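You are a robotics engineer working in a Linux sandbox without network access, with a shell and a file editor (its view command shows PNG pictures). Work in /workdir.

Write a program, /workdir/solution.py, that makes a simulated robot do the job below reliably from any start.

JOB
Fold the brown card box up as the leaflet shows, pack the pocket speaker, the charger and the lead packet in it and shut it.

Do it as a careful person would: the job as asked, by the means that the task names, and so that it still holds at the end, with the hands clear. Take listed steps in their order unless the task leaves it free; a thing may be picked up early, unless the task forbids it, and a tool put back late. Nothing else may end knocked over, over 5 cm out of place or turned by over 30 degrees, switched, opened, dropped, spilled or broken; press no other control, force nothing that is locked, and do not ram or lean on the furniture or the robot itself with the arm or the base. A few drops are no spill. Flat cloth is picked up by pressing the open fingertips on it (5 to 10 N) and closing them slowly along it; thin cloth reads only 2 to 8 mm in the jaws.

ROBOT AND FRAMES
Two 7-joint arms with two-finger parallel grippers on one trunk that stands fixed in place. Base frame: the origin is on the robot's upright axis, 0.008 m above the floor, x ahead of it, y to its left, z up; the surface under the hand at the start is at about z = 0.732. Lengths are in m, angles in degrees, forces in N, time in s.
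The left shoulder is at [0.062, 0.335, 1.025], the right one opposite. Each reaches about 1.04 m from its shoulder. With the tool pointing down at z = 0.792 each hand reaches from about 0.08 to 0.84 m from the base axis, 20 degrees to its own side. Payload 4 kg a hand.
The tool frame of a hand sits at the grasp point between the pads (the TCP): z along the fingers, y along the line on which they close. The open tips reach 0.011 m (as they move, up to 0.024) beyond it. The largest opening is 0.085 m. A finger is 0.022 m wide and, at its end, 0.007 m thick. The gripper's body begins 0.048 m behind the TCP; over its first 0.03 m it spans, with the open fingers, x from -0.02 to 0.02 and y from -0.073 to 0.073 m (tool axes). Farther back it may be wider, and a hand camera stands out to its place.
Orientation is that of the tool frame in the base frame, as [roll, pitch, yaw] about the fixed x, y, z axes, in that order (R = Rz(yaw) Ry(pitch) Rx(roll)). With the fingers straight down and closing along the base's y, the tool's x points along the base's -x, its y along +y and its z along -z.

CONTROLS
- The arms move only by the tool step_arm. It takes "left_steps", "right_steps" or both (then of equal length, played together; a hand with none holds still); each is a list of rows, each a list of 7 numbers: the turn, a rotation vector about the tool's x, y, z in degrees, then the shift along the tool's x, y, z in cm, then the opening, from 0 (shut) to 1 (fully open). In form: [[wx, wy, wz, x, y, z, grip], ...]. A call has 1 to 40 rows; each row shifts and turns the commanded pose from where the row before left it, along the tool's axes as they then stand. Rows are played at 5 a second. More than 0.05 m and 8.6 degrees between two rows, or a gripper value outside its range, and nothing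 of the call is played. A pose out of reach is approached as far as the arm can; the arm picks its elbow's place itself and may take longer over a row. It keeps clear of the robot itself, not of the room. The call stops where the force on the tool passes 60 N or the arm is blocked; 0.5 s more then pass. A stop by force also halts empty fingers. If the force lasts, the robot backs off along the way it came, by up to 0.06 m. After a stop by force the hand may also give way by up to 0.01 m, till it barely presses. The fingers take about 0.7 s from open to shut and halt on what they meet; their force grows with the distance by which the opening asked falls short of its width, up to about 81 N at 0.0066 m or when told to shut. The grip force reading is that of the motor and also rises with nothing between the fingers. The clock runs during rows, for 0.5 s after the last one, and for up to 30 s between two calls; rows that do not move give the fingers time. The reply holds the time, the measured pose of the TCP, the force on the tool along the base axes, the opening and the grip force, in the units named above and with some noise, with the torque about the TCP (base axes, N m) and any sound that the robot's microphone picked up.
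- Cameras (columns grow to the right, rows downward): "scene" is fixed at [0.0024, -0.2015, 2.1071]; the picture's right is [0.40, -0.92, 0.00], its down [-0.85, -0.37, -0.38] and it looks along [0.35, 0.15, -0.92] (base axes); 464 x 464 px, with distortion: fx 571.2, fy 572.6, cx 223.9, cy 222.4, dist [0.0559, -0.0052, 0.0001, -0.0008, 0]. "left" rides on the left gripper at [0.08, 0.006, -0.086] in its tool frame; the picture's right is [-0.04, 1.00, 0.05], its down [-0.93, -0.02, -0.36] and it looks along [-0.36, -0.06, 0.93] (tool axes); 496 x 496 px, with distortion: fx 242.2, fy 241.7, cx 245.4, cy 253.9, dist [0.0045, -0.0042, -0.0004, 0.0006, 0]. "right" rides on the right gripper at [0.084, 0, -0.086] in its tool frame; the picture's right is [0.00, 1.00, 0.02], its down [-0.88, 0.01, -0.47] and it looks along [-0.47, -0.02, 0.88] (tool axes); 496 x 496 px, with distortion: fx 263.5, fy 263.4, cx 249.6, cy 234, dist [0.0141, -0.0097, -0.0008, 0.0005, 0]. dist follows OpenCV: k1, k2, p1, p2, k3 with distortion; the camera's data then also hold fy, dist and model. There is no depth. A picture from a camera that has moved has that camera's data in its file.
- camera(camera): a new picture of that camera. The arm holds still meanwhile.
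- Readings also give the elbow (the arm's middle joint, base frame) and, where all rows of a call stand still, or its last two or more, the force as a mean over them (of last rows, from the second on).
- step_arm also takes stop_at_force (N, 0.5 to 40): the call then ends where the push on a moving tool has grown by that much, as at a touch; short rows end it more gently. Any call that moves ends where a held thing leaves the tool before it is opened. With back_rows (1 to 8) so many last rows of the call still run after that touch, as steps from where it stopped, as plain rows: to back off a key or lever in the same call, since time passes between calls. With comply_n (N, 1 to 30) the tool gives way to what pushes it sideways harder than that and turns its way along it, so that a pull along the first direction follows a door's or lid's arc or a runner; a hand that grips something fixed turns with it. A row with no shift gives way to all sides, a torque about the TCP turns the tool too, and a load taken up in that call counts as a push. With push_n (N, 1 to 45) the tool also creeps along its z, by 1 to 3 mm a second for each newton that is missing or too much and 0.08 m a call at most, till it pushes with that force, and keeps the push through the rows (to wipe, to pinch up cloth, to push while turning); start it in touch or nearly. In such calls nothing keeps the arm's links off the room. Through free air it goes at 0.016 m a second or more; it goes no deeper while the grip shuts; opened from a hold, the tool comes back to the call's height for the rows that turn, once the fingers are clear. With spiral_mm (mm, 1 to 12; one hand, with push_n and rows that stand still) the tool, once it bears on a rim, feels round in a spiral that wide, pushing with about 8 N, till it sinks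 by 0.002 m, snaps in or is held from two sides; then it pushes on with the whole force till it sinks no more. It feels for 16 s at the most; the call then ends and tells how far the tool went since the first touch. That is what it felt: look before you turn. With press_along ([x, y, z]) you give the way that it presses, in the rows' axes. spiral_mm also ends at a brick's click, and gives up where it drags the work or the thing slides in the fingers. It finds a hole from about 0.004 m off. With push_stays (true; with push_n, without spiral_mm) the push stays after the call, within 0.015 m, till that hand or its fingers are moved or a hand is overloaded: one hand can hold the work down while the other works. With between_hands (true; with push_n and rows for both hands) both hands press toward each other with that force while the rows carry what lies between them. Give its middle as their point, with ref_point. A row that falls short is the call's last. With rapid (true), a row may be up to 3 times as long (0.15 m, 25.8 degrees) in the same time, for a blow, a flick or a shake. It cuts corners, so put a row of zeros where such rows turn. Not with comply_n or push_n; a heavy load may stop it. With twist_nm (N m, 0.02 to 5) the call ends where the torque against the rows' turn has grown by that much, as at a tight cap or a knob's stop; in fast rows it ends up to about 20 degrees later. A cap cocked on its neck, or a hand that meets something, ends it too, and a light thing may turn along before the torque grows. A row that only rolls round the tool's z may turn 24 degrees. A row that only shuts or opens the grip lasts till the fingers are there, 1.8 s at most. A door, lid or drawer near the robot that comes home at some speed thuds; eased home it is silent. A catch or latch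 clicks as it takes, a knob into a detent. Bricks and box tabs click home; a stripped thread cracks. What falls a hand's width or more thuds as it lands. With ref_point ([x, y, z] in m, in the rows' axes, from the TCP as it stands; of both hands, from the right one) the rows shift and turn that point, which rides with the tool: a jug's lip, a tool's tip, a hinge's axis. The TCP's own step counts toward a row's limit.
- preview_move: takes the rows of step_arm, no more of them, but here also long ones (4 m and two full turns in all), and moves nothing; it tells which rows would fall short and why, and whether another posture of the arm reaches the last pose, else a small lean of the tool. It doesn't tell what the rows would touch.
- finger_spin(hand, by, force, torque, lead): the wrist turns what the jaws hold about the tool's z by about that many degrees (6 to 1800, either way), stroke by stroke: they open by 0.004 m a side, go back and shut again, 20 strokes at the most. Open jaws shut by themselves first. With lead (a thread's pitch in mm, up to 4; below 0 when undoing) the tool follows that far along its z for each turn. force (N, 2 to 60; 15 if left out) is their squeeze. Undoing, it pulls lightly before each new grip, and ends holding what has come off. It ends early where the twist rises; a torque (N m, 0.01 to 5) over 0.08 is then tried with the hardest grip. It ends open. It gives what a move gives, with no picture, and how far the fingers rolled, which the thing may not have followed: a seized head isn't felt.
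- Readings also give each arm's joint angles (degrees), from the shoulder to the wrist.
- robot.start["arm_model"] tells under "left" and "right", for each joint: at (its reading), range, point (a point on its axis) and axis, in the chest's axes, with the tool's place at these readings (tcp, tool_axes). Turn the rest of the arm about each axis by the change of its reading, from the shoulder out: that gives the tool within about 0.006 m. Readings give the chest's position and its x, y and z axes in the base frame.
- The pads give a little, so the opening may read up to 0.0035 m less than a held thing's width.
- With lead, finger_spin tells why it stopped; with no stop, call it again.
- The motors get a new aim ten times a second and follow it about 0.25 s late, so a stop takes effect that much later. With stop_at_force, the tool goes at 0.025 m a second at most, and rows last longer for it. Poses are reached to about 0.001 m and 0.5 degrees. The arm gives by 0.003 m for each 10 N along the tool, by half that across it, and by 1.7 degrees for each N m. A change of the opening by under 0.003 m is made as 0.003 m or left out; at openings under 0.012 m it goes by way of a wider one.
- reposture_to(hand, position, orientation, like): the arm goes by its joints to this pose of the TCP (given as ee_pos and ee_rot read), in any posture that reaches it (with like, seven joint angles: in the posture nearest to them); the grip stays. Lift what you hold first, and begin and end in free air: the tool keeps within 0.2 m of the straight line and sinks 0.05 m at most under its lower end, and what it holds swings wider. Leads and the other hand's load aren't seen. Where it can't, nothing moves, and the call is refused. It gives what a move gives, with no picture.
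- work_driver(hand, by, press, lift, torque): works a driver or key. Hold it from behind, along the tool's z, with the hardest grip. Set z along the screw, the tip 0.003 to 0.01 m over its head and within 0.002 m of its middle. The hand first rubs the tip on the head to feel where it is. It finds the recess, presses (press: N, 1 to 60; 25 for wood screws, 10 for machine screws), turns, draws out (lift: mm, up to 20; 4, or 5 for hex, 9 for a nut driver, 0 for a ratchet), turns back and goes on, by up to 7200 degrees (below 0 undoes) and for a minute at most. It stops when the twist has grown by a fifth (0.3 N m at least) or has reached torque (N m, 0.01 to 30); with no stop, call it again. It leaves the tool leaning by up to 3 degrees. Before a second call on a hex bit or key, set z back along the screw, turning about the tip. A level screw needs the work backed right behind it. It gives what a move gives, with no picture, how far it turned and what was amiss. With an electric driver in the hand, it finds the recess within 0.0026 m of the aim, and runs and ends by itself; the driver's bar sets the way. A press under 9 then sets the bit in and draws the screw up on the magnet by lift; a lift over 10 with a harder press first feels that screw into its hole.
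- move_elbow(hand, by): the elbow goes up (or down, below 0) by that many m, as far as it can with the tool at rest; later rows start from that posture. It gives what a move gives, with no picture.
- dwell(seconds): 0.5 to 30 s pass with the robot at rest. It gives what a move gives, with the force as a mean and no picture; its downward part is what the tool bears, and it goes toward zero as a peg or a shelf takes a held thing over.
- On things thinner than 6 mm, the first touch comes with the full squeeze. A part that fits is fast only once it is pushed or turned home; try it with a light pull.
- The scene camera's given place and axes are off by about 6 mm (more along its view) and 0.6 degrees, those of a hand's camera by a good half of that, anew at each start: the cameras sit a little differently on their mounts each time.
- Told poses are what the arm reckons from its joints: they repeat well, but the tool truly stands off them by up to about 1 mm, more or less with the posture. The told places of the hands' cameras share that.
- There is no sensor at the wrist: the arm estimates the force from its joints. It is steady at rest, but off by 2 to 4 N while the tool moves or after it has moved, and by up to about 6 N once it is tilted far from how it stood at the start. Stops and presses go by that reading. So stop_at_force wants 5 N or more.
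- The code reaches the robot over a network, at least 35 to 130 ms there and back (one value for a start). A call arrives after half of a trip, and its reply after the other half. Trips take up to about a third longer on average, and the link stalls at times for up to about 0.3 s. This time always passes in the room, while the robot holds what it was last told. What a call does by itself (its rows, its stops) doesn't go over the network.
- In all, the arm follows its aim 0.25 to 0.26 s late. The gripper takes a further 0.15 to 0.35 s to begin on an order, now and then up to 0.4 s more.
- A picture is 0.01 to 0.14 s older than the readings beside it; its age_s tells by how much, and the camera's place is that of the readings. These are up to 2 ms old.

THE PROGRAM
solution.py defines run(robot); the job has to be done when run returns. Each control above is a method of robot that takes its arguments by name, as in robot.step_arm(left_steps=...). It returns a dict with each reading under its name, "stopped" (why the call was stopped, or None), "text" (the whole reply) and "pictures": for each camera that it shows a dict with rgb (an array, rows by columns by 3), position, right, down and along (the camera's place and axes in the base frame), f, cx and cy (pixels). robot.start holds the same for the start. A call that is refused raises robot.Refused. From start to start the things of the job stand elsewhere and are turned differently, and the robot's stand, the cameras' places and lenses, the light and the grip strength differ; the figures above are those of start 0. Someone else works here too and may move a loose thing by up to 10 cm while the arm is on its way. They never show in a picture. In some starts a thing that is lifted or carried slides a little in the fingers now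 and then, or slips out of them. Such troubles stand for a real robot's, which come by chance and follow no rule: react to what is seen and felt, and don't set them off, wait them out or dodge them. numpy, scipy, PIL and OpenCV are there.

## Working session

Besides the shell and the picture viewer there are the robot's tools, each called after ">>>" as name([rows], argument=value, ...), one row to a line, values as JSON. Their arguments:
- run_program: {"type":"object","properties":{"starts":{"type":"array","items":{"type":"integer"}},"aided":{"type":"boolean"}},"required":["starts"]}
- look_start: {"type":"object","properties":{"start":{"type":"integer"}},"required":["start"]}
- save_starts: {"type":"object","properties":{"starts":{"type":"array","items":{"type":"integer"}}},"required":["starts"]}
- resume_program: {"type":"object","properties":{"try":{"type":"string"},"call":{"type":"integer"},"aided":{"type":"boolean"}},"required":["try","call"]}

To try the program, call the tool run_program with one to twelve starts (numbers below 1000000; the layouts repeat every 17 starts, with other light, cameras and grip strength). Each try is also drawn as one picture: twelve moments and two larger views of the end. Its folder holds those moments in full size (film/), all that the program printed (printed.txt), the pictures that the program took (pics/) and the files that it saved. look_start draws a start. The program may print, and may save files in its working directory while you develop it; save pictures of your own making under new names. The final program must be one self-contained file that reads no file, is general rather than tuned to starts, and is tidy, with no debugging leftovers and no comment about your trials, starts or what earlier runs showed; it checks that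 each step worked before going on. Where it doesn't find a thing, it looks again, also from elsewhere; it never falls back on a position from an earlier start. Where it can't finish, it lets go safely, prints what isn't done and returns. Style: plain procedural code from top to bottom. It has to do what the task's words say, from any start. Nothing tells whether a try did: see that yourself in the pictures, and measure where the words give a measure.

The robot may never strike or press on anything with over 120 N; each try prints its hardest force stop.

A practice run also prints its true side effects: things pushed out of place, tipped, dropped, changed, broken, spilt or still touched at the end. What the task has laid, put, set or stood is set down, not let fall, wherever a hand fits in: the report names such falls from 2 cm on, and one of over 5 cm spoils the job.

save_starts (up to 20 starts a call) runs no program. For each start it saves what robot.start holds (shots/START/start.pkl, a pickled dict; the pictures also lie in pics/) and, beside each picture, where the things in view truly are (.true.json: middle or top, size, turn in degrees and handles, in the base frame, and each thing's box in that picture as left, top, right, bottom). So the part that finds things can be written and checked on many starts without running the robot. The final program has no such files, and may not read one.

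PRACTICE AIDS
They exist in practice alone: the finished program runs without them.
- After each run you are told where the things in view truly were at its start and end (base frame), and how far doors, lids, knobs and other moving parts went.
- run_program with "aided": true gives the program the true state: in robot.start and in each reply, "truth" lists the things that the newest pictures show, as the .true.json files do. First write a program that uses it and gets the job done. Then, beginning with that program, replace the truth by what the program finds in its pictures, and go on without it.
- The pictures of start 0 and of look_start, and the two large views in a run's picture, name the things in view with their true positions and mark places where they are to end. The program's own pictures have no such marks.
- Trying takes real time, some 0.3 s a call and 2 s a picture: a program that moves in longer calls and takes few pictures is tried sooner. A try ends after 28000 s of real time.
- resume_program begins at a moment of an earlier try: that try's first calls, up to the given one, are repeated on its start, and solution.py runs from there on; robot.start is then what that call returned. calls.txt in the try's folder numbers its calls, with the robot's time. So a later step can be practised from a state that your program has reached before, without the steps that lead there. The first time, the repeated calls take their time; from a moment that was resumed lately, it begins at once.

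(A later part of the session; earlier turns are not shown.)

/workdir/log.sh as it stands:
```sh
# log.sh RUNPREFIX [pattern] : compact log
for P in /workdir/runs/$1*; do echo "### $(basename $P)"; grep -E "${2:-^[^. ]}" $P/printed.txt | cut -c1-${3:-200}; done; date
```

>>> resume_program(try="043_start8", call=54, aided=true)

```text
start 8: the program ran to its end; ended at 188 s after 49 calls; force stops 0; side effects: speaker box is still touched; picture: runs/046_start8/film.png
truly, at the start (base frame, m): brown card box middle [0.632, 0.033, 0.747], turned -98.0 degrees; pocket speaker middle [0.669, -0.266, 0.757], turned 41.0 degrees; brown card box inside top [0.634, 0.032, 0.749], turned -98.0 degrees; charger middle [0.6, 0.292, 0.755], turned -102.0 degrees; lead packet middle [0.738, 0.21, 0.754], turned -112.0 degrees; brown card box left front ear middle [0.565, 0.151, 0.747], turned to -0.0 degrees (shut 90.0, open 0.0); brown card box right front ear middle [0.537, -0.065, 0.747], turned to -0.0 degrees (shut 90.0, open 0.0); brown card box left side middle [0.646, 0.141, 0.747], turned to 0.0 degrees (shut 90.0, open 0.0); brown card box right side middle [0.618, -0.076, 0.747], turned to 0.0 degrees (shut 90.0, open 0.0); brown card box inner wall middle [0.503, 0.05, 0.747], turned to 0.0 degrees (shut 90.0, open 0.0); brown card box wall top middle [0.528, 0.046, 0.747], turned to -0.0 degrees (shut 90.0, open 0.0); brown card box front wall middle [0.553, 0.043, 0.747], turned to -0.0 degrees (shut 90.0, open 0.0); brown card box right back ear middle [0.696, -0.086, 0.747], turned to 0.0 degrees (shut 90.0, open 0.0); brown card box left back ear middle [0.724, 0.13, 0.747], turned to 0.0 degrees (shut 90.0, open 0.0)
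truly, at the end (base frame, m): brown card box middle [0.566, 0.077, 0.747], turned -83.0 degrees; pocket speaker middle [0.669, -0.266, 0.757], turned 41.0 degrees; brown card box inside top [0.568, 0.077, 0.749], turned -83.0 degrees; charger middle [0.6, 0.292, 0.755], turned -102.0 degrees; brown card box right side middle [0.58, -0.031, 0.747], turned to -0.0 degrees (shut 90.0, open 0.0); brown card box left side middle [0.552, 0.185, 0.747], turned to 0.0 degrees (shut 90.0, open 0.0); brown card box right front ear middle [0.499, -0.042, 0.747], turned to 0.0 degrees (shut 90.0, open 0.0); brown card box right back ear middle [0.658, -0.021, 0.747], turned to 0.0 degrees (shut 90.0, open 0.0); brown card box left back ear middle [0.63, 0.195, 0.747], turned to 0.0 degrees (shut 90.0, open 0.0); brown card box back wall middle [0.645, 0.087, 0.747], turned to 0.0 degrees (shut 90.0, open 0.0); brown card box front wall middle [0.487, 0.067, 0.747], turned to -0.0 degrees (shut 90.0, open 0.0); brown card box left front ear middle [0.471, 0.175, 0.747], turned to -0.0 degrees (shut 90.0, open 0.0); brown card box wall top middle [0.462, 0.064, 0.747], turned to -0.0 degrees (shut 90.0, open 0.0); brown card box inner wall middle [0.437, 0.06, 0.747], turned to -0.0 degrees (shut 90.0, open 0.0); brown card box left lid wing middle [0.708, 0.194, 0.747], turned to 0.0 degrees (shut 90.0, open 0.0); brown card box lid middle [0.718, 0.097, 0.747], turned to -0.0 degrees (shut 90.0, open 0.0)
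truly, parts that move: brown card box left front ear turns from 90 (shut) to 0 (open) degrees: -0 at the start, -0 to -0 on the way, -0 at the end; brown card box right front ear turns from 90 (shut) to 0 (open) degrees: -0 at the start, -0 to -0 on the way, 0 at the end; brown card box left side turns from 90 (shut) to 0 (open) degrees: 0 at the start, 0 to 0 on the way, 0 at the end; brown card box right side turns from 90 (shut) to 0 (open) degrees: 0 at the start, 0 to 12 on the way, -0 at the end; brown card box inner wall turns from 90 (shut) to 0 (open) degrees: 0 at the start, 0 to 0 on the way, -0 at the end; brown card box wall top turns from 90 (shut) to 0 (open) degrees: -0 at the start, -0 to -0 on the way, -0 at the end; brown card box front wall turns from 90 (shut) to 0 (open) degrees: -0 at the start, -0 to -0 on the way, -0 at the end; brown card box right back ear turns from 90 (shut) to 0 (open) degrees: 0 at the start, 0 to 0 on the way, 0 at the end
```

```bash
cd /workdir && ./log.sh 046 '^[XT ]' 170
```

```text
### 046_start8
THG 57 | cha 601 291 31x42 e 1.5 -1.1 l-1.6 a1
X pad yaw0 lean0 push6 v0.5: z0 0.4 d6 | z2.9 d6 h2.4 | z10.8 d1 h0.7 err[1.1 -1.3 0.1 0.1] t0
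X pad yaw0 lean0 push13 v0.5: z0 0.8 d13 | z2.1 d12 h2.0 | z8.2 d11 h8.0 err[-0.7 -0.0 0.1 0.1] t0
X pad yaw0 lean0 push13 v1.2: z0 0.7 d12 | z3.0 d12 h2.3 | z8.1 d11 h7.6 err[-0.6 0.9 0.1 0.1] t0
X pad yaw0 lean0 push6 v3: z0 0.5 d5 | z3.3 d5 h2.5 | z10.8 d1 h0.7 err[-0.6 0.9 0.1 0.1] t0
X pad yaw0 lean-4 push13 v3: z0 1.3 d12 | z3.7 d12 h3.2 | z10.6 d11 h9.4 err[-0.5 1.9 0.1 0.1] t0
X pad yaw20 lean0 push13 v3: z0 0.4 d13 | z2.9 d12 h2.4 | z9.2 d12 h8.7 err[-0.5 1.9 0.1 0.1] t0
X pad yaw20 lean0 push13 v0.7: z0 0.7 d13 | z2.4 d12 h1.8 | z9.0 d11 h8.6 err[-1.4 3.1 0.1 1.1] t0
X face yaw0 lean0 push13 v0.7: z0 3.3 d5 | z6.1 d2 h-0.0 | z11.5 d2 h-0.0 err[-1.4 3.1 0.1 0.1] t0
X face yaw0 lean0 push13 v3: z0 3.4 d5 | z6.0 d2 h-0.0 | z12.7 d3 h-0.0 err[-0.4 2.9 0.1 0.1] t0
X face yaw0 lean5 push13 v3: z0 4.8 d5 | z7.4 d2 h-0.0 | z13.9 d3 h-0.0 err[-0.4 2.9 0.1 0.1] t0
X face yaw0 lean5 push6 v3: z0 4.9 d5 | z8.0 d3 h-0.0 | z13.9 d3 h-0.0 err[-0.4 2.9 0.1 0.1] t0
The box is folded, packed and shut.
                                                                                                                                                                          
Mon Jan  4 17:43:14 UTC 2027
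```

```bash
cd /workdir && wc src/* && cat src/10_head* src/20_move*
```

```text
  148   873  6050 src/10_head.py
  189  1017  8051 src/20_move.py
  197  1231 10033 src/30_see.py
  203  1355 11010 src/40_table.py
  115   492  4296 src/50_survey.py
  130   695  5657 src/60_things.py
  393  2507 18709 src/70_fold.py
   38   144  1358 src/90_run.py
 1413  8314 65164 total
"""Fold the card box, pack the speaker, the charger and the lead packet, and shut it.

Lengths are in mm and angles in degrees. The box frame has its origin on the table under the
middle of the box's base, x toward its right side, y toward its lid and z up.
"""
import contextlib
import re

import cv2
import numpy as np
from scipy import ndimage
from scipy.optimize import least_squares
from scipy.spatial.transform import Rotation


class Trouble(Exception):
    """A step has not worked."""


LEFT, RIGHT = "left", "right"
HANDS = (LEFT, RIGHT)
SIDE = {LEFT: -1, RIGHT: 1}
OTHER = {LEFT: RIGHT, RIGHT: LEFT}
SHOULDER = {LEFT: np.array([62.0, 335, 1025]), RIGHT: np.array([62.0, -335, 1025])}
WRIST_NEAREST, WRIST_REACH = 260.0, 720.0   # from the shoulder
WRIST_HEIGHT = 333.0  # over the fingertips
OPEN = 85.0
CARD = 3.0
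CLEAR = 190.0   # the height at which the fingertips pass over the box
SPEAKER, CHARGER, PACKET = THINGS = ("pocket speaker", "charger", "lead packet")
THING_HEIGHT = 20.0
GRIP_HEIGHT, CARRY_HEIGHT = 7.0, 68.0   # of the fingertips, on a lying thing and over the box's walls
SQUEEZE = {SPEAKER: 16, CHARGER: 16, PACKET: 5}   # the least grip force in N; the packet is a light carton
SLOTS = {SPEAKER: (-43, 6, 150), CHARGER: (53, 3, 180), PACKET: (10, 6, 180)}   # x, y and the camera's azimuth


def mirrored(outline):
    return [(-x, y) for x, y in reversed(outline)]


def symmetric(half):
    return half + mirrored(half)


# Each panel of the flat blank: the panel it hangs on, the way it points, its crease's distance
# from the middle and its anticlockwise outline.
PANELS = {
    "base": (None, (0, 1), 0, symmetric([(86.5, -56.5), (86.5, 56.5)])),
    "front wall": ("base", (0, -1), 56.5, symmetric([(88.2, -101.9), (88.2, -56.5)])),
    "wall top": ("front wall", (0, -1), 101.9, symmetric([(83.4, -108.5), (83.4, -101.9)])),
    "inner wall": ("wall top", (0, -1), 108.5, symmetric(
        [(29.5, -151), (33, -154), (63, -154), (66.5, -151), (81, -151), (83.8, -108.5)])),
    "back wall": ("base", (0, 1), 56.5, symmetric([(86, 56.5), (86, 101.6)])),
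    "lid": ("back wall", (0, 1), 101.6, symmetric([(81.9, 101.6), (81.9, 204.7)])),
    "flap": ("lid", (0, 1), 204.7, symmetric([(76.3, 204.7), (64.8, 240.3)])),
}
for flank, turned in ((RIGHT, list), (LEFT, mirrored)):
    PANELS[flank + " side"] = ("base", (SIDE[flank], 0), 86.5, turned(
        [(86.5, -53.2), (131.4, -53.2), (131.4, 53.2), (86.5, 53.2)]))
    PANELS[flank + " front ear"] = (flank + " side", (0, -1), 53.2, turned(
        [(90, -53.2), (90, -111), (119.7, -111), (129.5, -91.5), (129.5, -53.2)]))
    PANELS[flank + " back ear"] = (flank + " side", (0, 1), 53.2, turned(
        [(90, 53.2), (129.5, 53.2), (129.5, 85), (119.7, 104.8), (90, 104.8)]))
    PANELS[flank + " wing"] = ("lid", (SIDE[flank], 0), 81.9, turned(
        [(81.9, 107.5), (93, 111.3), (103.3, 121.5), (118.3, 147), (118.3, 183), (81.9, 196.8)]))

BLANK_MIDDLE = (0, 44, 0)
NOTCH = (115, 113.5)    # where a fingertip fits between a back ear and a wing
# Outlines in the box frame: the flat blank, what the fingers need of the table, and what the hands need over it.
BLANK = symmetric([(0, -154), (81, -154), (105, -125), (131, -95), (131, -30), (131, 30), (131, 90), (125, 140),
                   (118, 185), (92, 213), (65, 241), (0, 241)])
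FINGER_ROOM = symmetric([(20, -180), (85, -155), (142, -105), (165, -15), (165, 15), (142, 100), (120, 185), (65, 241)])
HAND_ROOM = [(240, -110), (270, -30), (300, 30), (300, 90), (270, 130), (230, 170), (170, 180), (120, 200), (70, 245),
             (0, 265), (-70, 265), (-140, 255), (-280, 230), (-350, 215)]
MAP_MIDDLE, MAP_REACH, MAP_STEP = np.array([500, 0]), 700, 5

link = {}       # the robot
reading = {}    # its newest readings
aim = {}        # each hand's commanded TCP, tool axes and opening
eyes = {}       # each hand camera's white balance and mounting error
box = {}        # the box's place and yaw, its crease angles, and the angles that its loose creases may have
table = {}      # maps of the room that the table leaves
things = {}     # the things that lie on the table, as last seen


# ---------------------------------------------------------------- geometry

def vec(*values):
    return np.array(values, float)


def sin(angle):
    return np.sin(np.radians(angle))


def cos(angle):
    return np.cos(np.radians(angle))


def wrap(angle, middle=0, period=360):
    return (angle - middle + period / 2) % period - period / 2 + middle


def rot(axis, angle):
    return Rotation.from_euler(axis, angle, degrees=True).as_matrix()


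def to_base(points):
    return np.asarray(points, float) @ rot("z", box["yaw"]).T + box["at"]


def to_box(points):
    return (np.asarray(points, float) - box["at"]) @ rot("z", box["yaw"])


def box_pose():
    return vec(*box["at"][:2], box["yaw"])


def set_box(x, y, yaw):
    box["at"] = vec(x, y, box["at"][2])
    box["yaw"] = float(yaw)


def panel_poses(folds):
    """Each panel's turn and shift from the flat blank to the given crease angles."""
    poses = {}
    for name, (parent, way, distance, _) in PANELS.items():
        turn = Rotation.from_rotvec(vec(way[1], -way[0], 0) * np.radians(folds[name])).as_matrix()
        crease = vec(way[0] * distance, way[1] * distance, CARD / 2)
        axes, shift = poses.get(parent, (np.eye(3), np.zeros(3)))
        poses[name] = axes @ turn, axes @ (crease - turn @ crease) + shift
    return poses


def folded(panels, points):
    """Where points of the flat blank, each on the panel of a given number, now are in the base frame."""
    axes, shifts = map(np.array, zip(*panel_poses(box["folds"]).values()))
    return to_base(np.einsum("nij,nj->ni", axes[panels], points) + shifts[panels])


def panel_shapes(folds):
    """Each panel's corners and normal in the box frame."""
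    poses = panel_poses(folds)
    return {name: (np.array([(x, y, CARD / 2) for x, y in panel[3]]) @ poses[name][0].T + poses[name][1],
                   poses[name][0][:, 2]) for name, panel in PANELS.items()}


# ---------------------------------------------------------------- moving the hands

def ask(control, **arguments):
    """Call one of the robot's controls, keep its readings and count the clicks that it heard."""
    try:
        reply = getattr(link["robot"], control)(**arguments)
    except link["robot"].Refused as refusal:
        raise Trouble(f"{control} was refused: {refusal}") from refusal
    reading.update(reply)
    box["clicks"] += " ".join(re.findall(r"heard: .*", reply["text"])).count("click")
    return reply


def wait(seconds):
    ask("dwell", seconds=seconds)


def opening(hand):
    return float(np.clip(reading[hand + "_grip_width"] * 1000, 0, OPEN))


def tool_pose(hand):
    """The measured TCP, tool axes and opening."""
    return np.array(reading[hand + "_ee_pos"]) * 1000, rot("xyz", reading[hand + "_ee_rot"]), opening(hand)


def tip_length(width):
    """How far the fingertips stand beyond the TCP at an opening."""
    return np.sqrt(57.5 ** 2 - (width / 2 - 5.7) ** 2) - 33.4


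def fingertips(hand):
    """The measured middle of the fingertips in the box frame."""
    place, axes, width = tool_pose(hand)
    return to_box(place + axes[:, 2] * tip_length(width))


def deflection(hand):
    """How far what a hand presses on holds it off its commanded place."""
    return np.linalg.norm(aim[hand][0] - tool_pose(hand)[0])


def pointing(camera, lean=0, toward=0):
    """Tool axes with the fingers down, the camera at one azimuth and the wrist leaning toward another."""
    return rot("z", toward) @ rot("y", lean) @ rot("z", camera - toward) @ np.diag([1.0, -1, -1])


def azimuth(hand, axes):
    """Where the camera stands, counted within the range that the hand's wrist can roll through."""
    return wrap(np.degrees(np.arctan2(axes[1, 0] + axes[0, 1], axes[0, 0] - axes[1, 1])), 25 * SIDE[hand])


def waypoint(point, axes, width=0, step=40, offset=(0, 0, 0)):
    """A waypoint that brings the fingertips' middle, or a point of the tool offset from it, to a point."""
    return point - axes @ (vec(*offset) + (0, 0, tip_length(width))), axes, width, step


def spot(point, axes, width=0, step=40, offset=(0, 0, 0)):
    """A waypoint given in the box frame."""
    return waypoint(to_base(point), rot("z", box["yaw"]) @ axes, width, step, offset)


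def above(place, height, axes, width=0, step=40):
    """A waypoint at a height over a place on the table, given in the base frame."""
    return waypoint(vec(*place[:2], box["at"][2] + height), axes, width, step)


def shifted(pose, shift, step=40):
    """A waypoint that lies off a pose by a shift along the box's axes."""
    return pose[0] + rot("z", box["yaw"]) @ vec(*shift), pose[1], pose[2], step


def within_reach(hand, pose):
    """A waypoint, leaned about its fingertips to or from the shoulder as far as the wrist needs to get there."""
    place, axes, width, step = pose
    tips = place + axes[:, 2] * tip_length(width)
    pivot = np.cross(SHOULDER[hand] - tips, axes[:, 2])
    degree = Rotation.from_rotvec(pivot / np.linalg.norm(pivot), degrees=True).as_matrix()
    for _ in range(40):
        distance = np.linalg.norm(tips - axes[:, 2] * WRIST_HEIGHT - SHOULDER[hand])
        if WRIST_NEAREST <= distance <= WRIST_REACH:
            break
        axes = (degree if distance > WRIST_REACH else degree.T) @ axes
    return waypoint(tips, axes, width, step)


def turn_between(first, second):
    return Rotation.from_matrix(first[1].T @ second[1]).as_rotvec(degrees=True)


def stretch(starts, ends):
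    """For each hand, the poses row by row from a pose to a waypoint, the same number for both hands."""
    rolls, turns, count = {}, {}, 1
    for hand, start in starts.items():
        end = ends[hand]
        roll = azimuth(hand, end[1]) - azimuth(hand, start[1])
        rolls[hand] = roll if abs(roll) > 120 else 0
        turns[hand] = turn_between((None, rot("z", rolls[hand]) @ start[1]), end)
        count = max(count, np.linalg.norm(end[0] - start[0]) / end[3] - 1e-6,
                    (np.linalg.norm(turns[hand]) + abs(rolls[hand])) / 8.4)
    shares = np.linspace(0, 1, int(np.ceil(count)) + 1)[1:]
    return {hand: [(start[0] + (ends[hand][0] - start[0]) * share,
                    rot("z", rolls[hand] * share) @ start[1]
                    @ Rotation.from_rotvec(turns[hand] * share, degrees=True).as_matrix(),
                    start[2] + (ends[hand][2] - start[2]) * share) for share in shares]
            for hand, start in starts.items()}


def rows_along(poses):
    return [[*map(float, turn_between(first, second)), *map(float, first[1].T @ (second[0] - first[0]) / 10),
             float(np.clip(second[2] / OPEN, 0, 1))] for first, second in zip(poses, poses[1:])]


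def anchor(hands, share=1.0):
    """Draw the record of the commanded poses toward the measured ones."""
    for hand in hands:
        place, axes, width = aim[hand]
        turn = Rotation.from_rotvec(share * turn_between(aim[hand], tool_pose(hand)), degrees=True)
        aim[hand] = place + share * (tool_pose(hand)[0] - place), axes @ turn.as_matrix(), width


def move(paths, touch=None, holding=False):
    """Take the hands through their waypoints together. Tells whether a touch of the given force ended it."""
    trails = {hand: [aim[hand]] for hand in paths}
    for index in range(max(map(len, paths.values()))):
        ends = {hand: within_reach(hand, path[min(index, len(path) - 1)]) for hand, path in paths.items()}
        for hand, poses in stretch({hand: trail[-1] for hand, trail in trails.items()}, ends).items():
            trails[hand] += poses
    options = {"stop_at_force": touch} if touch else {}
    done, count = 0, min(map(len, trails.values())) - 1
    while done < count:
        rows = {hand + "_steps": rows_along([aim[hand]] + trail[done + 1:done + 41]) for hand, trail in trails.items()}
        reply = ask("step_arm", **rows, **options)
        stop = re.search(r"stopped in row (\d+)", reply["text"])
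        done = min(done + (int(stop.group(1)) if stop else 40), count)
        aim.update({hand: trail[done] for hand, trail in trails.items()})
        short = re.findall(r"short by ([\d.]+) m and ([\d.]+) degrees", reply["text"])
        if not reply["stopped"] and not short:
            continue
        anchor(HANDS if reply["stopped"] else [hand for hand in HANDS if hand + " hand out of reach" in reply["text"]])
        if any(float(metres) > 0.006 or float(degrees) > 4 for metres, degrees in short):
            raise Trouble("a pose is out of reach")
        if "as much as was asked" in reply["text"]:
            return True
        if "left the tool" in reply["text"] and not holding:
            done -= 1
        elif reply["stopped"]:
            raise Trouble(f"the arm stopped: {reply['stopped']}")
    return False


def glide(paths, holding=False):
    """A move that ends in free air."""
    move(paths, holding=holding)
    anchor(paths, 0.4)


def check_grip(hand, layers, what):
    """Make sure that the shut fingers hold so many layers of card."""
    wait(0.7)
    if not layers * CARD - 2 < opening(hand) < layers * CARD + 3:
        raise Trouble(f"the {hand} hand does not hold the {what}")


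def outward(hand):
    """The azimuth of a hand's own side of the box."""
    return 90 - 90 * SIDE[hand]


def raise_hands(height):
    """Take the fingertips straight up to at least a height over the table."""
    paths = {hand: [shifted(aim[hand], (0, 0, height - fingertips(hand)[2]), 30)]
             for hand in HANDS if fingertips(hand)[2] < height - 5}
    if paths:
        move(paths)


def let_go():
    """Ease off, open whatever grips, and draw both hands back along their fingers and then up."""
    paths = {}
    for hand in HANDS:
        place, axes, width = tool_pose(hand)
        width = min(width + 20, OPEN) if width > 1.5 else 0
        paths[hand] = [(place, axes, aim[hand][2], 5)] + [(place, axes, width, 5)] * 4
        paths[hand].append((place - axes[:, 2] * 60, axes, width, 12))
    move(paths)
    raise_hands(CLEAR)
```

```bash
cd /workdir && cat src/70_fold* src/90_run*
```

```text
# ---------------------------------------------------------------- bringing the blank round

def slide_blank(route):
    """Slide the flat blank along a route with the shut fingers of each hand in one of its notches."""
    def in_notch(hand, height, step=40):
        way = SIDE[hand] * facing
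        point = (way * NOTCH[0], NOTCH[1])
        if room("edge", to_base((*point, 0))) < 15:
            height = max(height, 0.7)
        return spot((*point, height), pointing(90 + 90 * way), 0, step)

    def apart(hand):
        place, axes, width, step = in_notch(hand, 100)
        return vec(place[0], to_base((0, NOTCH[1], 0))[1] - 140 * SIDE[hand], place[2]), axes, width, step

    facing = -np.sign(sin((route[0][2] + route[-1][2]) / 2))
    glide({hand: [apart(hand), in_notch(hand, 60), in_notch(hand, 12, 20)] for hand in HANDS})
    move({hand: [in_notch(hand, -1.5, 4)] for hand in HANDS})
    for leg in np.array_split(route, len(route) // 12 + 1):
        if max(fingertips(hand)[2] for hand in HANDS) > CARD - 0.8:
            break
        paths = {hand: [] for hand in HANDS}
        for pose in leg:
            set_box(*pose)
            for hand in HANDS:
                paths[hand].append(in_notch(hand, -1.5, 8))
        move(paths)
    glide({hand: [in_notch(hand, 60, 20), apart(hand)] for hand in HANDS})


def bring_blank():
    """Slide and turn the blank to where it is folded."""
    goal = plan_work_pose()
    for _ in range(12):
        inspect_box()
        if np.linalg.norm(box["at"][:2] - goal[:2]) < 15 and abs(wrap(box["yaw"] - goal[2])) < 6:
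            return
        route = plan_route(goal)
        if clear_away(route):
            continue
        half_turns = np.floor(route[:, 2] / 180)
        if sin(route[0][2]) > sin(10):
            route = route[:np.argmax(half_turns != half_turns[0]) + 1]
        slide_blank(route)
    raise Trouble("the blank can't be brought round")


def prepare():
    """Measure the box and see that nothing lies where the fingers will come."""
    for _ in range(5):
        inspect_box()
        if not clear_away([box_pose()]):
            return
    raise Trouble("the things stay in the way")


# ---------------------------------------------------------------- sides and ears

def pin_base(hand, x):
    """Waypoints that press the base down with the shut fingertips."""
    axes = pointing(outward(hand), 25, outward(hand))
    return [spot((x, 0, 75), axes), spot((x, 0, 13.6), axes), spot((x, 0, -10), axes, step=5)]


def fold_side(hand):
    """Lift a side's edge, get under it and bend it well past upright, so that it stays up."""
    def pad(x, z, step=40, lean=0):
        return spot((SIDE[hand] * (86.5 + x), 0, z), pointing(outward(hand), lean, outward(hand)), 0, step, (-11, 0, 0))

    def on_edge(angle, push, lift):
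        give = vec(-push * cos(angle) - lift * sin(angle), lift * cos(angle) - push * sin(angle)) / (1.15, 2.6)
        return pad(45 * cos(angle) + 1.5 * sin(angle) + give[0], 1.5 + 45 * sin(angle) - 1.5 * cos(angle) + give[1], 4)

    def on_face(angle, radius=35, gap=1.5, step=8):
        return pad(radius * cos(angle) + gap * sin(angle), 1.5 + radius * sin(angle) - gap * cos(angle), step,
                   np.clip((angle - 60) / 2, 0, 25))

    def lift_edge(push):
        move({hand: [pad(52, 8, 12), pad(50.5, -1, 5), on_edge(0, push, -2.5)]})
        x, _, z = fingertips(hand)
        slid_to = to_base((x - SIDE[hand] * 142.8, 0, 0)) if z < CARD - 1 else box["at"]
        move({hand: [on_edge(angle, push - angle / 8, 0) for angle in range(4, 41, 4)]})
        wait(1)
        lifted = deflection(hand) > 3
        box["at"] = slid_to
        move({hand: [on_edge(40, 0, 0), pad(52, 26, 8)]})
        return lifted

    prepare()
    glide({OTHER[hand]: pin_base(OTHER[hand], 0)[:2], hand: [pad(53.5, 75), pad(53.5, 8)]})
    move({OTHER[hand]: pin_base(OTHER[hand], 0)[2:]})
    if box["folds"][hand + " side"] < 10 and not any(lift_edge(push) for push in (15, 19, 23)):
        raise Trouble(f"the {hand} side's edge does not come up")
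    expect({hand + " side": 75}, range(0, 100, 15))
    move({hand: [pad(49.5, 2, 12), on_face(3, 40, 0, 4), on_face(10, 35, 0, 4)]
          + [on_face(angle) for angle in (*range(20, 121, 10), 128, 134, 137)]})
    wait(7)
    glide({hand: [on_face(angle, 37, step=12) for angle in (120, 100, 80, 60)] + [pad(28.5, 75)]})
    check_folds([hand + " side"], 60)


def fold_ears(hand):
    """Sweep the two ears of a raised side inward, well past square."""
    def on_ear(end, angle, z=16, gap=0, step=14):
        along, behind = vec(-way * sin(angle), end * cos(angle)), vec(way * cos(angle), end * sin(angle))
        finger = max(abs(behind) @ (11, 5), abs(behind) @ (8, 12))
        crease = vec(way * (91.5 if angle < 20 else 86.5), end * 53.2)
        return spot((*crease + (36 - 2 * end) * along + (1.5 + finger + gap) * behind, z), axes, 0, step)

    prepare()
    way, axes = SIDE[hand], pointing(outward(hand))
    gap = 45 * cos(box["folds"][hand + " side"] - 20) + 4
    move({OTHER[hand]: pin_base(OTHER[hand], -way * 45), hand: [spot((way * 110, 0, 80), axes)]})
    ears = {hand + " front ear": -1, hand + " back ear": 1}
    for ear, end in ears.items():
        glide({hand: [on_ear(end, 0, 75, gap, 40), on_ear(end, 0, 16, gap, 25)]})
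        expect({ear: 90}, range(0, 120, 15))
        move({hand: [on_ear(end, angle) for angle in (*range(0, 91, 15), 100, 115, 130, 145, 158)]})
        wait(6)
        glide({hand: [on_ear(end, 143, step=9), on_ear(end, 128, 30), on_ear(end, 113, 45), on_ear(end, 103, 75, step=20)]})
    check_folds(ears, 60)
    expect(dict.fromkeys(ears, 90))


# ---------------------------------------------------------------- front wall

def raise_front_wall():
    """Lift the inner wall's edge with one finger, pinch it and carry it up till the front wall stands."""
    def outer(y, z, step, lean=5):
        return spot((0, y, z), pointing(0, lean, -90), OPEN, step, (0, OPEN / 2, 0))

    def middle(y, z, width, step=8):
        return spot((0, y, z), pointing(0), width, step)

    glide({RIGHT: [outer(-163, 120, 40), outer(-163, 10, 40)]})
    expect({"inner wall": 20}, range(-45, 136, 15))
    move({RIGHT: [outer(-160, -1, 5)] + [outer(-137, -1, 5)] * 2
          + [outer(y, z, 5) for y, z in ((-134, 10), (-129, 20), (-122, 28), (-114, 34))] + [outer(-106, 36, 5, 0)]})
    move({RIGHT: [middle(-101, 34, 24, 5), middle(-101, 27, 16, 3), middle(-101, 27, 1)]})
    check_grip(RIGHT, 1, "inner wall")
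    expect({"front wall": 50}, range(0, 100, 15))
    move({RIGHT: [middle(-55 - 45.3 * cos(angle), 27 + 45.3 * sin(angle), 1)
                  for angle in (10, 20, 30, 45, 60, 75, 90, 94)]})
    wait(4)
    glide({RIGHT: [middle(-55, 72, 1), middle(-75, 72, 48, 4), middle(-85, 110, 48, 40)]})


def astride(y, z, width, lean=0, step=3, x=36, yaw=-90):
    """The right hand over the front wall, given by the tip of the finger that is inside the box."""
    return spot((x, y, z), pointing(90 + yaw, lean, yaw), width, step, (0, -width / 2, 0))


def roll_inner_wall():
    """Roll the inner wall over the ears with one finger, while the other sets the right side upright.

    That finger then swings round the corner to the front.
    """
    def rolling(y, z, lean, outer_x, yaw, step=8):
        return astride(y, z, OPEN, lean, step, outer_x - OPEN * cos(lean) * cos(yaw), yaw)

    wide = 99 + 45 * cos(box["folds"]["right side"])
    glide({RIGHT: [rolling(-130, 150, 25, wide, 15, 40), rolling(-130, 62, 25, wide, 15, 25)]})
    expect({"wall top": 45})
    move({RIGHT: [rolling(-85, 66, 27, wide, 15), rolling(-55, 70, 29, wide, 15), rolling(-55, 70, 29, 85, 15),
                  rolling(-35, 68, 28, 85, 8), rolling(-15, 58, 20, 85, 0), rolling(-11, 45, 14, 85, 0)]})
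    move({RIGHT: [astride(-24 + 11 * cos(yaw), 41, OPEN, 14, 8, x, yaw)
                  for x, yaw in ((22, -10), (28, -35), (32, -60), (36, -90))]})


def fold_inner_wall_down():
    """Close the fingers astride the front wall, so that one backs it and the other folds the inner wall against it."""
    move({RIGHT: [astride(-25, 40, 36, 14, 1.6)] * 2})
    move({RIGHT: [astride(-29, 28, 30, 10), astride(-37, 19, 21, 5), astride(-45, 15, 13), astride(-50, 15, 6)]})
    check_grip(RIGHT, 3, "front wall")


def lock_tabs():
    """Press the front wall's top down between the right fingers till both tabs have clicked into the base."""
    def on_top(z, step=30):
        return spot((-70, -53, z), pointing(180, 20, 180), 0, step, (11, 0, 0))

    glide({LEFT: [spot((-100, -30, 90), pointing(150, 20, 180)), on_top(70), on_top(56)]})
    for depth in (6, 9, 12, 15):
        move({LEFT: [on_top(56)] * 3 + [on_top(48 - depth, 3)] * 3, RIGHT: [astride(-47, 15, 12.5, step=10)]})
        move({RIGHT: [astride(-50, 15, 6, step=1)] * 4})
        if box["clicks"] >= 2:
            return
    raise Trouble("the inner wall's tabs have not clicked")


def fold_front_wall():
    """Fold the front wall up and its inner wall down over the ears, with the left hand holding the left side."""
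    def on_side(x, z, width, step=40):
        return spot((x, 12, z), pointing(90, 15, 90), width, step)

    prepare()
    glide({LEFT: [on_side(-92, 110, 36), on_side(-92, 20, 36, 20)], RIGHT: [spot((60, -110, 150), pointing(0), OPEN)]})
    move({LEFT: [on_side(-86.5, 20, 12, 2), on_side(-86.5, 20, 0)]})
    check_grip(LEFT, 1, "left side")
    if box["folds"]["front wall"] < 25:
        raise_front_wall()
    if box["folds"]["wall top"] + box["folds"]["inner wall"] < 90:
        roll_inner_wall()
    else:
        glide({RIGHT: [astride(-24, 120, OPEN, 14, 40), astride(-24, 52, OPEN, 14, 20)]})
    fold_inner_wall_down()
    glide({LEFT: [on_side(-86.5, 20, 30)] * 4 + [on_side(-86.5, 75, 30, 20)]})
    lock_tabs()
    glide({LEFT: [shifted(tool_pose(LEFT), (0, 0, 12), 6)] * 3 + [shifted(tool_pose(LEFT), (-30, 0, 70))],
           RIGHT: [astride(-38, 15, 30, step=20)] * 3 + [astride(-38, 110, 30, step=25)]})
    walls = dict.fromkeys(("front wall", "left side", "right side"), 90)
    expect({"wall top": 80, "inner wall": 100, **{panel: 90 for panel in PANELS if "ear" in panel}})
    expect(walls, range(30, 100, 15))
    check_folds(walls, 80)
    expect(walls)


# ---------------------------------------------------------------- back wall, wings and flap

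def against(point, normal, axes, gap=0, step=10):
    """A waypoint at which the shut fingertips touch a panel at a point of its middle plane, from along its normal."""
    corners = np.array([(i * x, j * y, z) for x, y, z in ((11, 4.5, 0), (11, 7, -3), (8, 13, -7))
                        for i in (1, -1) for j in (1, -1)]) @ axes.T
    depths = -corners @ normal
    contact = np.average(corners, axis=0, weights=np.exp((depths - depths.max()) / 2))
    return spot(point - contact + normal * (contact @ normal + depths.max() + CARD / 2 + gap), axes, 0, step)


def bending(crease, flat, radius, angle, axes, gap=0, step=10):
    """A waypoint behind a panel that is bent by an angle from the way it pointed flat toward the box's front."""
    flat, front = vec(*flat), vec(0, -1, 0)
    return against(vec(*crease) + radius * (flat * cos(angle) + front * sin(angle)),
                   flat * sin(angle) - front * cos(angle), axes, gap, step)


def on_tray(tilt, point, axes, width=0, step=15):
    """A waypoint that rides on the tray while it is lifted and tipped forward."""
    return spot(vec(0, -58, 1.4 * tilt) + rot("x", tilt) @ (point + vec(0, 58, 0)), rot("x", tilt) @ axes, width, step)


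def on_lid(back_wall, x, distance):
    """A point on the back wall and lid, lying in one plane, at a distance from the base."""
    return vec(x, 56.5 + distance * cos(back_wall), CARD / 2 + distance * sin(back_wall))


def lid_from_left(tilt, back_wall, x=-58, width=0, step=15):
    return on_tray(tilt, on_lid(back_wall, x, 88), rot("x", back_wall) @ pointing(90, 90, 180), width, step)


def raise_back_wall():
    """Tip the tray by its front wall so that the left hand can take the lid, and fold the back wall up."""
    def on_front_wall(tilt, width=0, z=14):
        return on_tray(tilt, vec(28, -53.2, z), pointing(0), width)

    start = box["folds"]["back wall"]
    tilt = np.clip((50 - start) / 2, 0, 20)
    glide({RIGHT: [on_front_wall(0, 36, 90), on_front_wall(0, 36)],
           LEFT: [spot((-170, 30, 170), pointing(90, 30, 180), 40), lid_from_left(tilt, start, -150, 40, 40)]})
    move({RIGHT: [on_front_wall(0)]})
    check_grip(RIGHT, 3, "front wall")
    move({RIGHT: [on_front_wall(angle) for angle in np.linspace(0, tilt, 6)]}, holding=True)
    move({LEFT: [lid_from_left(tilt, start, width=40), lid_from_left(tilt, start)]})
    check_grip(LEFT, 1, "lid")
    expect({"back wall": 45}, range(0, 80, 8))
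    shares = np.linspace(0, 1, 13)
    move({RIGHT: [on_front_wall(tilt * (1 - share ** 2)) for share in shares],
          LEFT: [lid_from_left(tilt * (1 - share ** 2), start + (90 - start) * share) for share in shares]}, holding=True)
    wait(3)
    glide({RIGHT: [on_front_wall(0, 34)] * 3 + [on_front_wall(0, 34, 84)]})


def fold_wing(hand):
    """Sweep a wing of the upright lid forward and nearly flat onto the lid."""
    def on_wing(angle, gap=0, step=10):
        return bending((way * 81.9, 56.5, 112), (way, 0, 0), 27, angle, axes, gap, step)

    way = SIDE[hand]
    axes = rot("x", 12) @ pointing(90, 35, 0) if hand == RIGHT else rot("z", 12) @ pointing(90, 65, 180)
    glide({hand: [spot((way * 165, 0, 112), axes)] * (hand == RIGHT) + [spot((way * 165, 95, 112), axes), on_wing(0, 14, 25)]})
    expect({hand + " wing": 90}, range(0, 120, 15))
    move({hand: [on_wing(angle) for angle in range(0, 166, 15)]})
    wait(6)
    glide({hand: [on_wing(140, 3), on_wing(110, 5), on_wing(80, 10), spot((way * 150, 20, 130), axes)]})


def on_flap(back_wall, lean, depth=10, width=0, step=12):
    """The right hand's grip on the flap, the fingertips at a depth short of its crease."""
    return spot(on_lid(back_wall, 35, 148.2), pointing(0, lean, -90), width, step, (0, 0, depth))


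def hand_lid_over():
    """The right hand takes the upright lid from above and the left hand lets go of it."""
    glide({RIGHT: [spot((140, 40, 210), pointing(50, 15), 40), on_flap(90, 0, 65, 40, 30), on_flap(90, 0, -22.7, 40, 30)]})
    move({RIGHT: [on_flap(90, 0, -22.7)]})
    check_grip(RIGHT, 1, "lid")
    glide({LEFT: [lid_from_left(0, 90, width=30)] * 3 + [lid_from_left(0, 90, -150, 30, 30)]})


def fold_flap():
    """Pinch the flap and lay the lid back under it, with the left hand holding the front wall."""
    def on_front_wall(z, width, y=-55):
        return spot((-40, y, z), pointing(180, 15, 180), width)

    glide({LEFT: [spot((-120, -50, 130), pointing(160, 30, 180), 36), on_front_wall(90, 36, -60), on_front_wall(18, 36, -60)]})
    move({LEFT: [on_front_wall(18, 0, -60), on_front_wall(18, 0)]})
    check_grip(LEFT, 3, "front wall")
    move({RIGHT: [on_flap(90, 0, -22, 7)] * 3 + [on_flap(90, 0, width=7), on_flap(90, 0)]})
    check_grip(RIGHT, 1, "flap")
    expect({"back wall": 28}, range(0, 80, 8))
    expect({"flap": 68}, range(0, 120, 10))
    move({RIGHT: [on_flap(90 - 80 * share, 38 * share) for share in np.linspace(0, 1, 12)]}, holding=True)
    wait(5)
    move({RIGHT: [on_flap(10 + 55 * share, 38 + 2 * share) for share in np.linspace(0, 1, 8)]}, holding=True)
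    wait(3)
    glide({RIGHT: [on_flap(55, 35), on_flap(55, 35, width=30), on_flap(55, 35, 70, 30, 25)]})
    glide({LEFT: [on_front_wall(18, 36)] * 3 + [on_front_wall(100, 36)]})


def fold_lid():
    """Fold the back wall up, then the lid's two wings and its flap."""
    prepare()
    raise_back_wall()
    fold_wing(RIGHT)
    hand_lid_over()
    fold_wing(LEFT)
    fold_flap()
    check_folds(["left wing", "right wing", "flap"], 50)


# ---------------------------------------------------------------- shutting

PUSHER = pointing(-90, 20, 180)


def behind_lid(angle, gap=0, step=12):
    """The left fingertips on the outside of the lid, when it is folded forward by an angle."""
    if angle <= 75:
        return bending((0, 56.5, 46.6), (0, 0, 1), 80, angle, PUSHER, gap, step)
    return spot((0, 67.5 - 80 * sin(angle), 49.5 + 80 * cos(angle) + gap), PUSHER, 0, step)


def before_flap(lid, flap, gap=0, step=8):
    """The right fingertips on the outside of the flap, at given angles of the lid and the flap."""
    crease = (25, 58 - 103.1 * sin(lid), 46.6 + 103.1 * cos(lid))
    return bending(crease, (0, 0, 1), 27, lid + flap, rot("x", 8) @ pointing(90, 28), gap, step)


def swing_lid():
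    """Push the lid up and most of the way over, with the right hand pressing on a front corner."""
    def on_corner(z, step=40):
        return spot((88, -47, z), pointing(0, 22), 0, step)

    def behind_edge(angle, gap=0, rise=0, step=14):
        return spot(on_lid(angle, 0, 148) + (0, 13 + gap, rise - 22), PUSHER, 0, step)

    start = box["folds"]["back wall"]
    glide({RIGHT: [on_corner(130), on_corner(58)],
           LEFT: [spot((-130, 80, 200), PUSHER), behind_edge(start, 18, 100, 40), behind_edge(start, 18, 5, 30)]})
    move({RIGHT: [on_corner(39, 4)]})
    if fingertips(RIGHT)[2] < 43:
        raise Trouble("the right hand has missed the corner")
    move({LEFT: [behind_edge(angle, -5 * (angle < 55)) for angle in np.linspace(start, 90, 9)]})
    move({LEFT: [behind_lid(angle) for angle in (10, 20, 30, 40, 50, 60, 65)]})


def tuck_flap():
    """Bend the flap in behind the front wall, with the left hand as a stop behind the box."""
    def behind_box(y, z, step=30):
        return spot((15, y + 11, z), PUSHER, 0, step)

    glide({RIGHT: [spot((98, -55, 68), pointing(0, 22), 0, 8), spot((110, -85, 90), pointing(45, 25)),
                   before_flap(64, 68, 14, 30)]})
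    move({RIGHT: [before_flap(64, 76, 0, 4), before_flap(64, 86, 0, 4)]})
    move({LEFT: [behind_lid(65, 15), behind_box(70, 100), behind_box(70, 30), behind_box(58, 30, 4)]})
    for lid, flap in ((64, 100), (65, 110), (68, 112), (73, 110)):
        move({RIGHT: [before_flap(lid, flap)]})
    move({LEFT: [behind_box(70, 34, 6), behind_box(70, 100), behind_lid(70, 20, 30), behind_lid(75, 0, 5)]})
    glide({RIGHT: [shifted(aim[RIGHT], (0, -20, 3), 4), shifted(aim[RIGHT], (120, -20, 50))]})


def shut_box():
    inspect_box()
    swing_lid()
    tuck_flap()
    move({LEFT: [behind_lid(angle, 0, 4) for angle in (80, 85, 90)]})
    wait(6)
    glide({LEFT: [behind_lid(90, 20, 3)]})
    expect({"flap": 85, "left wing": 90, "right wing": 90})
    expect({"back wall": 88, "lid": 92}, range(20, 91, 10))
    wait(3)
    check_folds(["back wall", "lid"], 80)


# ---------------------------------------------------------------- the job

JOB = [
    ("finding the box", survey),
    ("bringing the box round", bring_blank),
    ("folding the right side", fold_side, RIGHT),
    ("folding the left side", fold_side, LEFT),
    ("folding the right ears", fold_ears, RIGHT),
    ("folding the left ears", fold_ears, LEFT),
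    ("folding and locking the front wall", fold_front_wall),
    ("folding the back wall, the wings and the flap", fold_lid),
    *[(f"packing the {name}", pack, name) for name in THINGS],
    ("shutting the box", shut_box),
]


def begin(robot):
    for state in (reading, table, things):
        state.clear()
    link["robot"] = robot
    reading.update(robot.start)
    box.update(at=vec(0, 0, 740), yaw=0.0, folds=dict.fromkeys(PANELS, 0.0), loose={}, clicks=0)
    for hand in HANDS:
        aim[hand] = tool_pose(hand)
        eyes[hand] = {"gain": None, "error": np.zeros(6)}


def run(robot):
    begin(robot)
    for index, (_, step, *arguments) in enumerate(JOB):
        try:
            persist(step, *arguments)
        except Trouble as trouble:
            print(f"Stopped, as {trouble}. Not done:", ", ".join(task[0] for task in JOB[index:]))
            with contextlib.suppress(Trouble):
                let_go()
            return
    print("The box is folded, packed and shut.")
```

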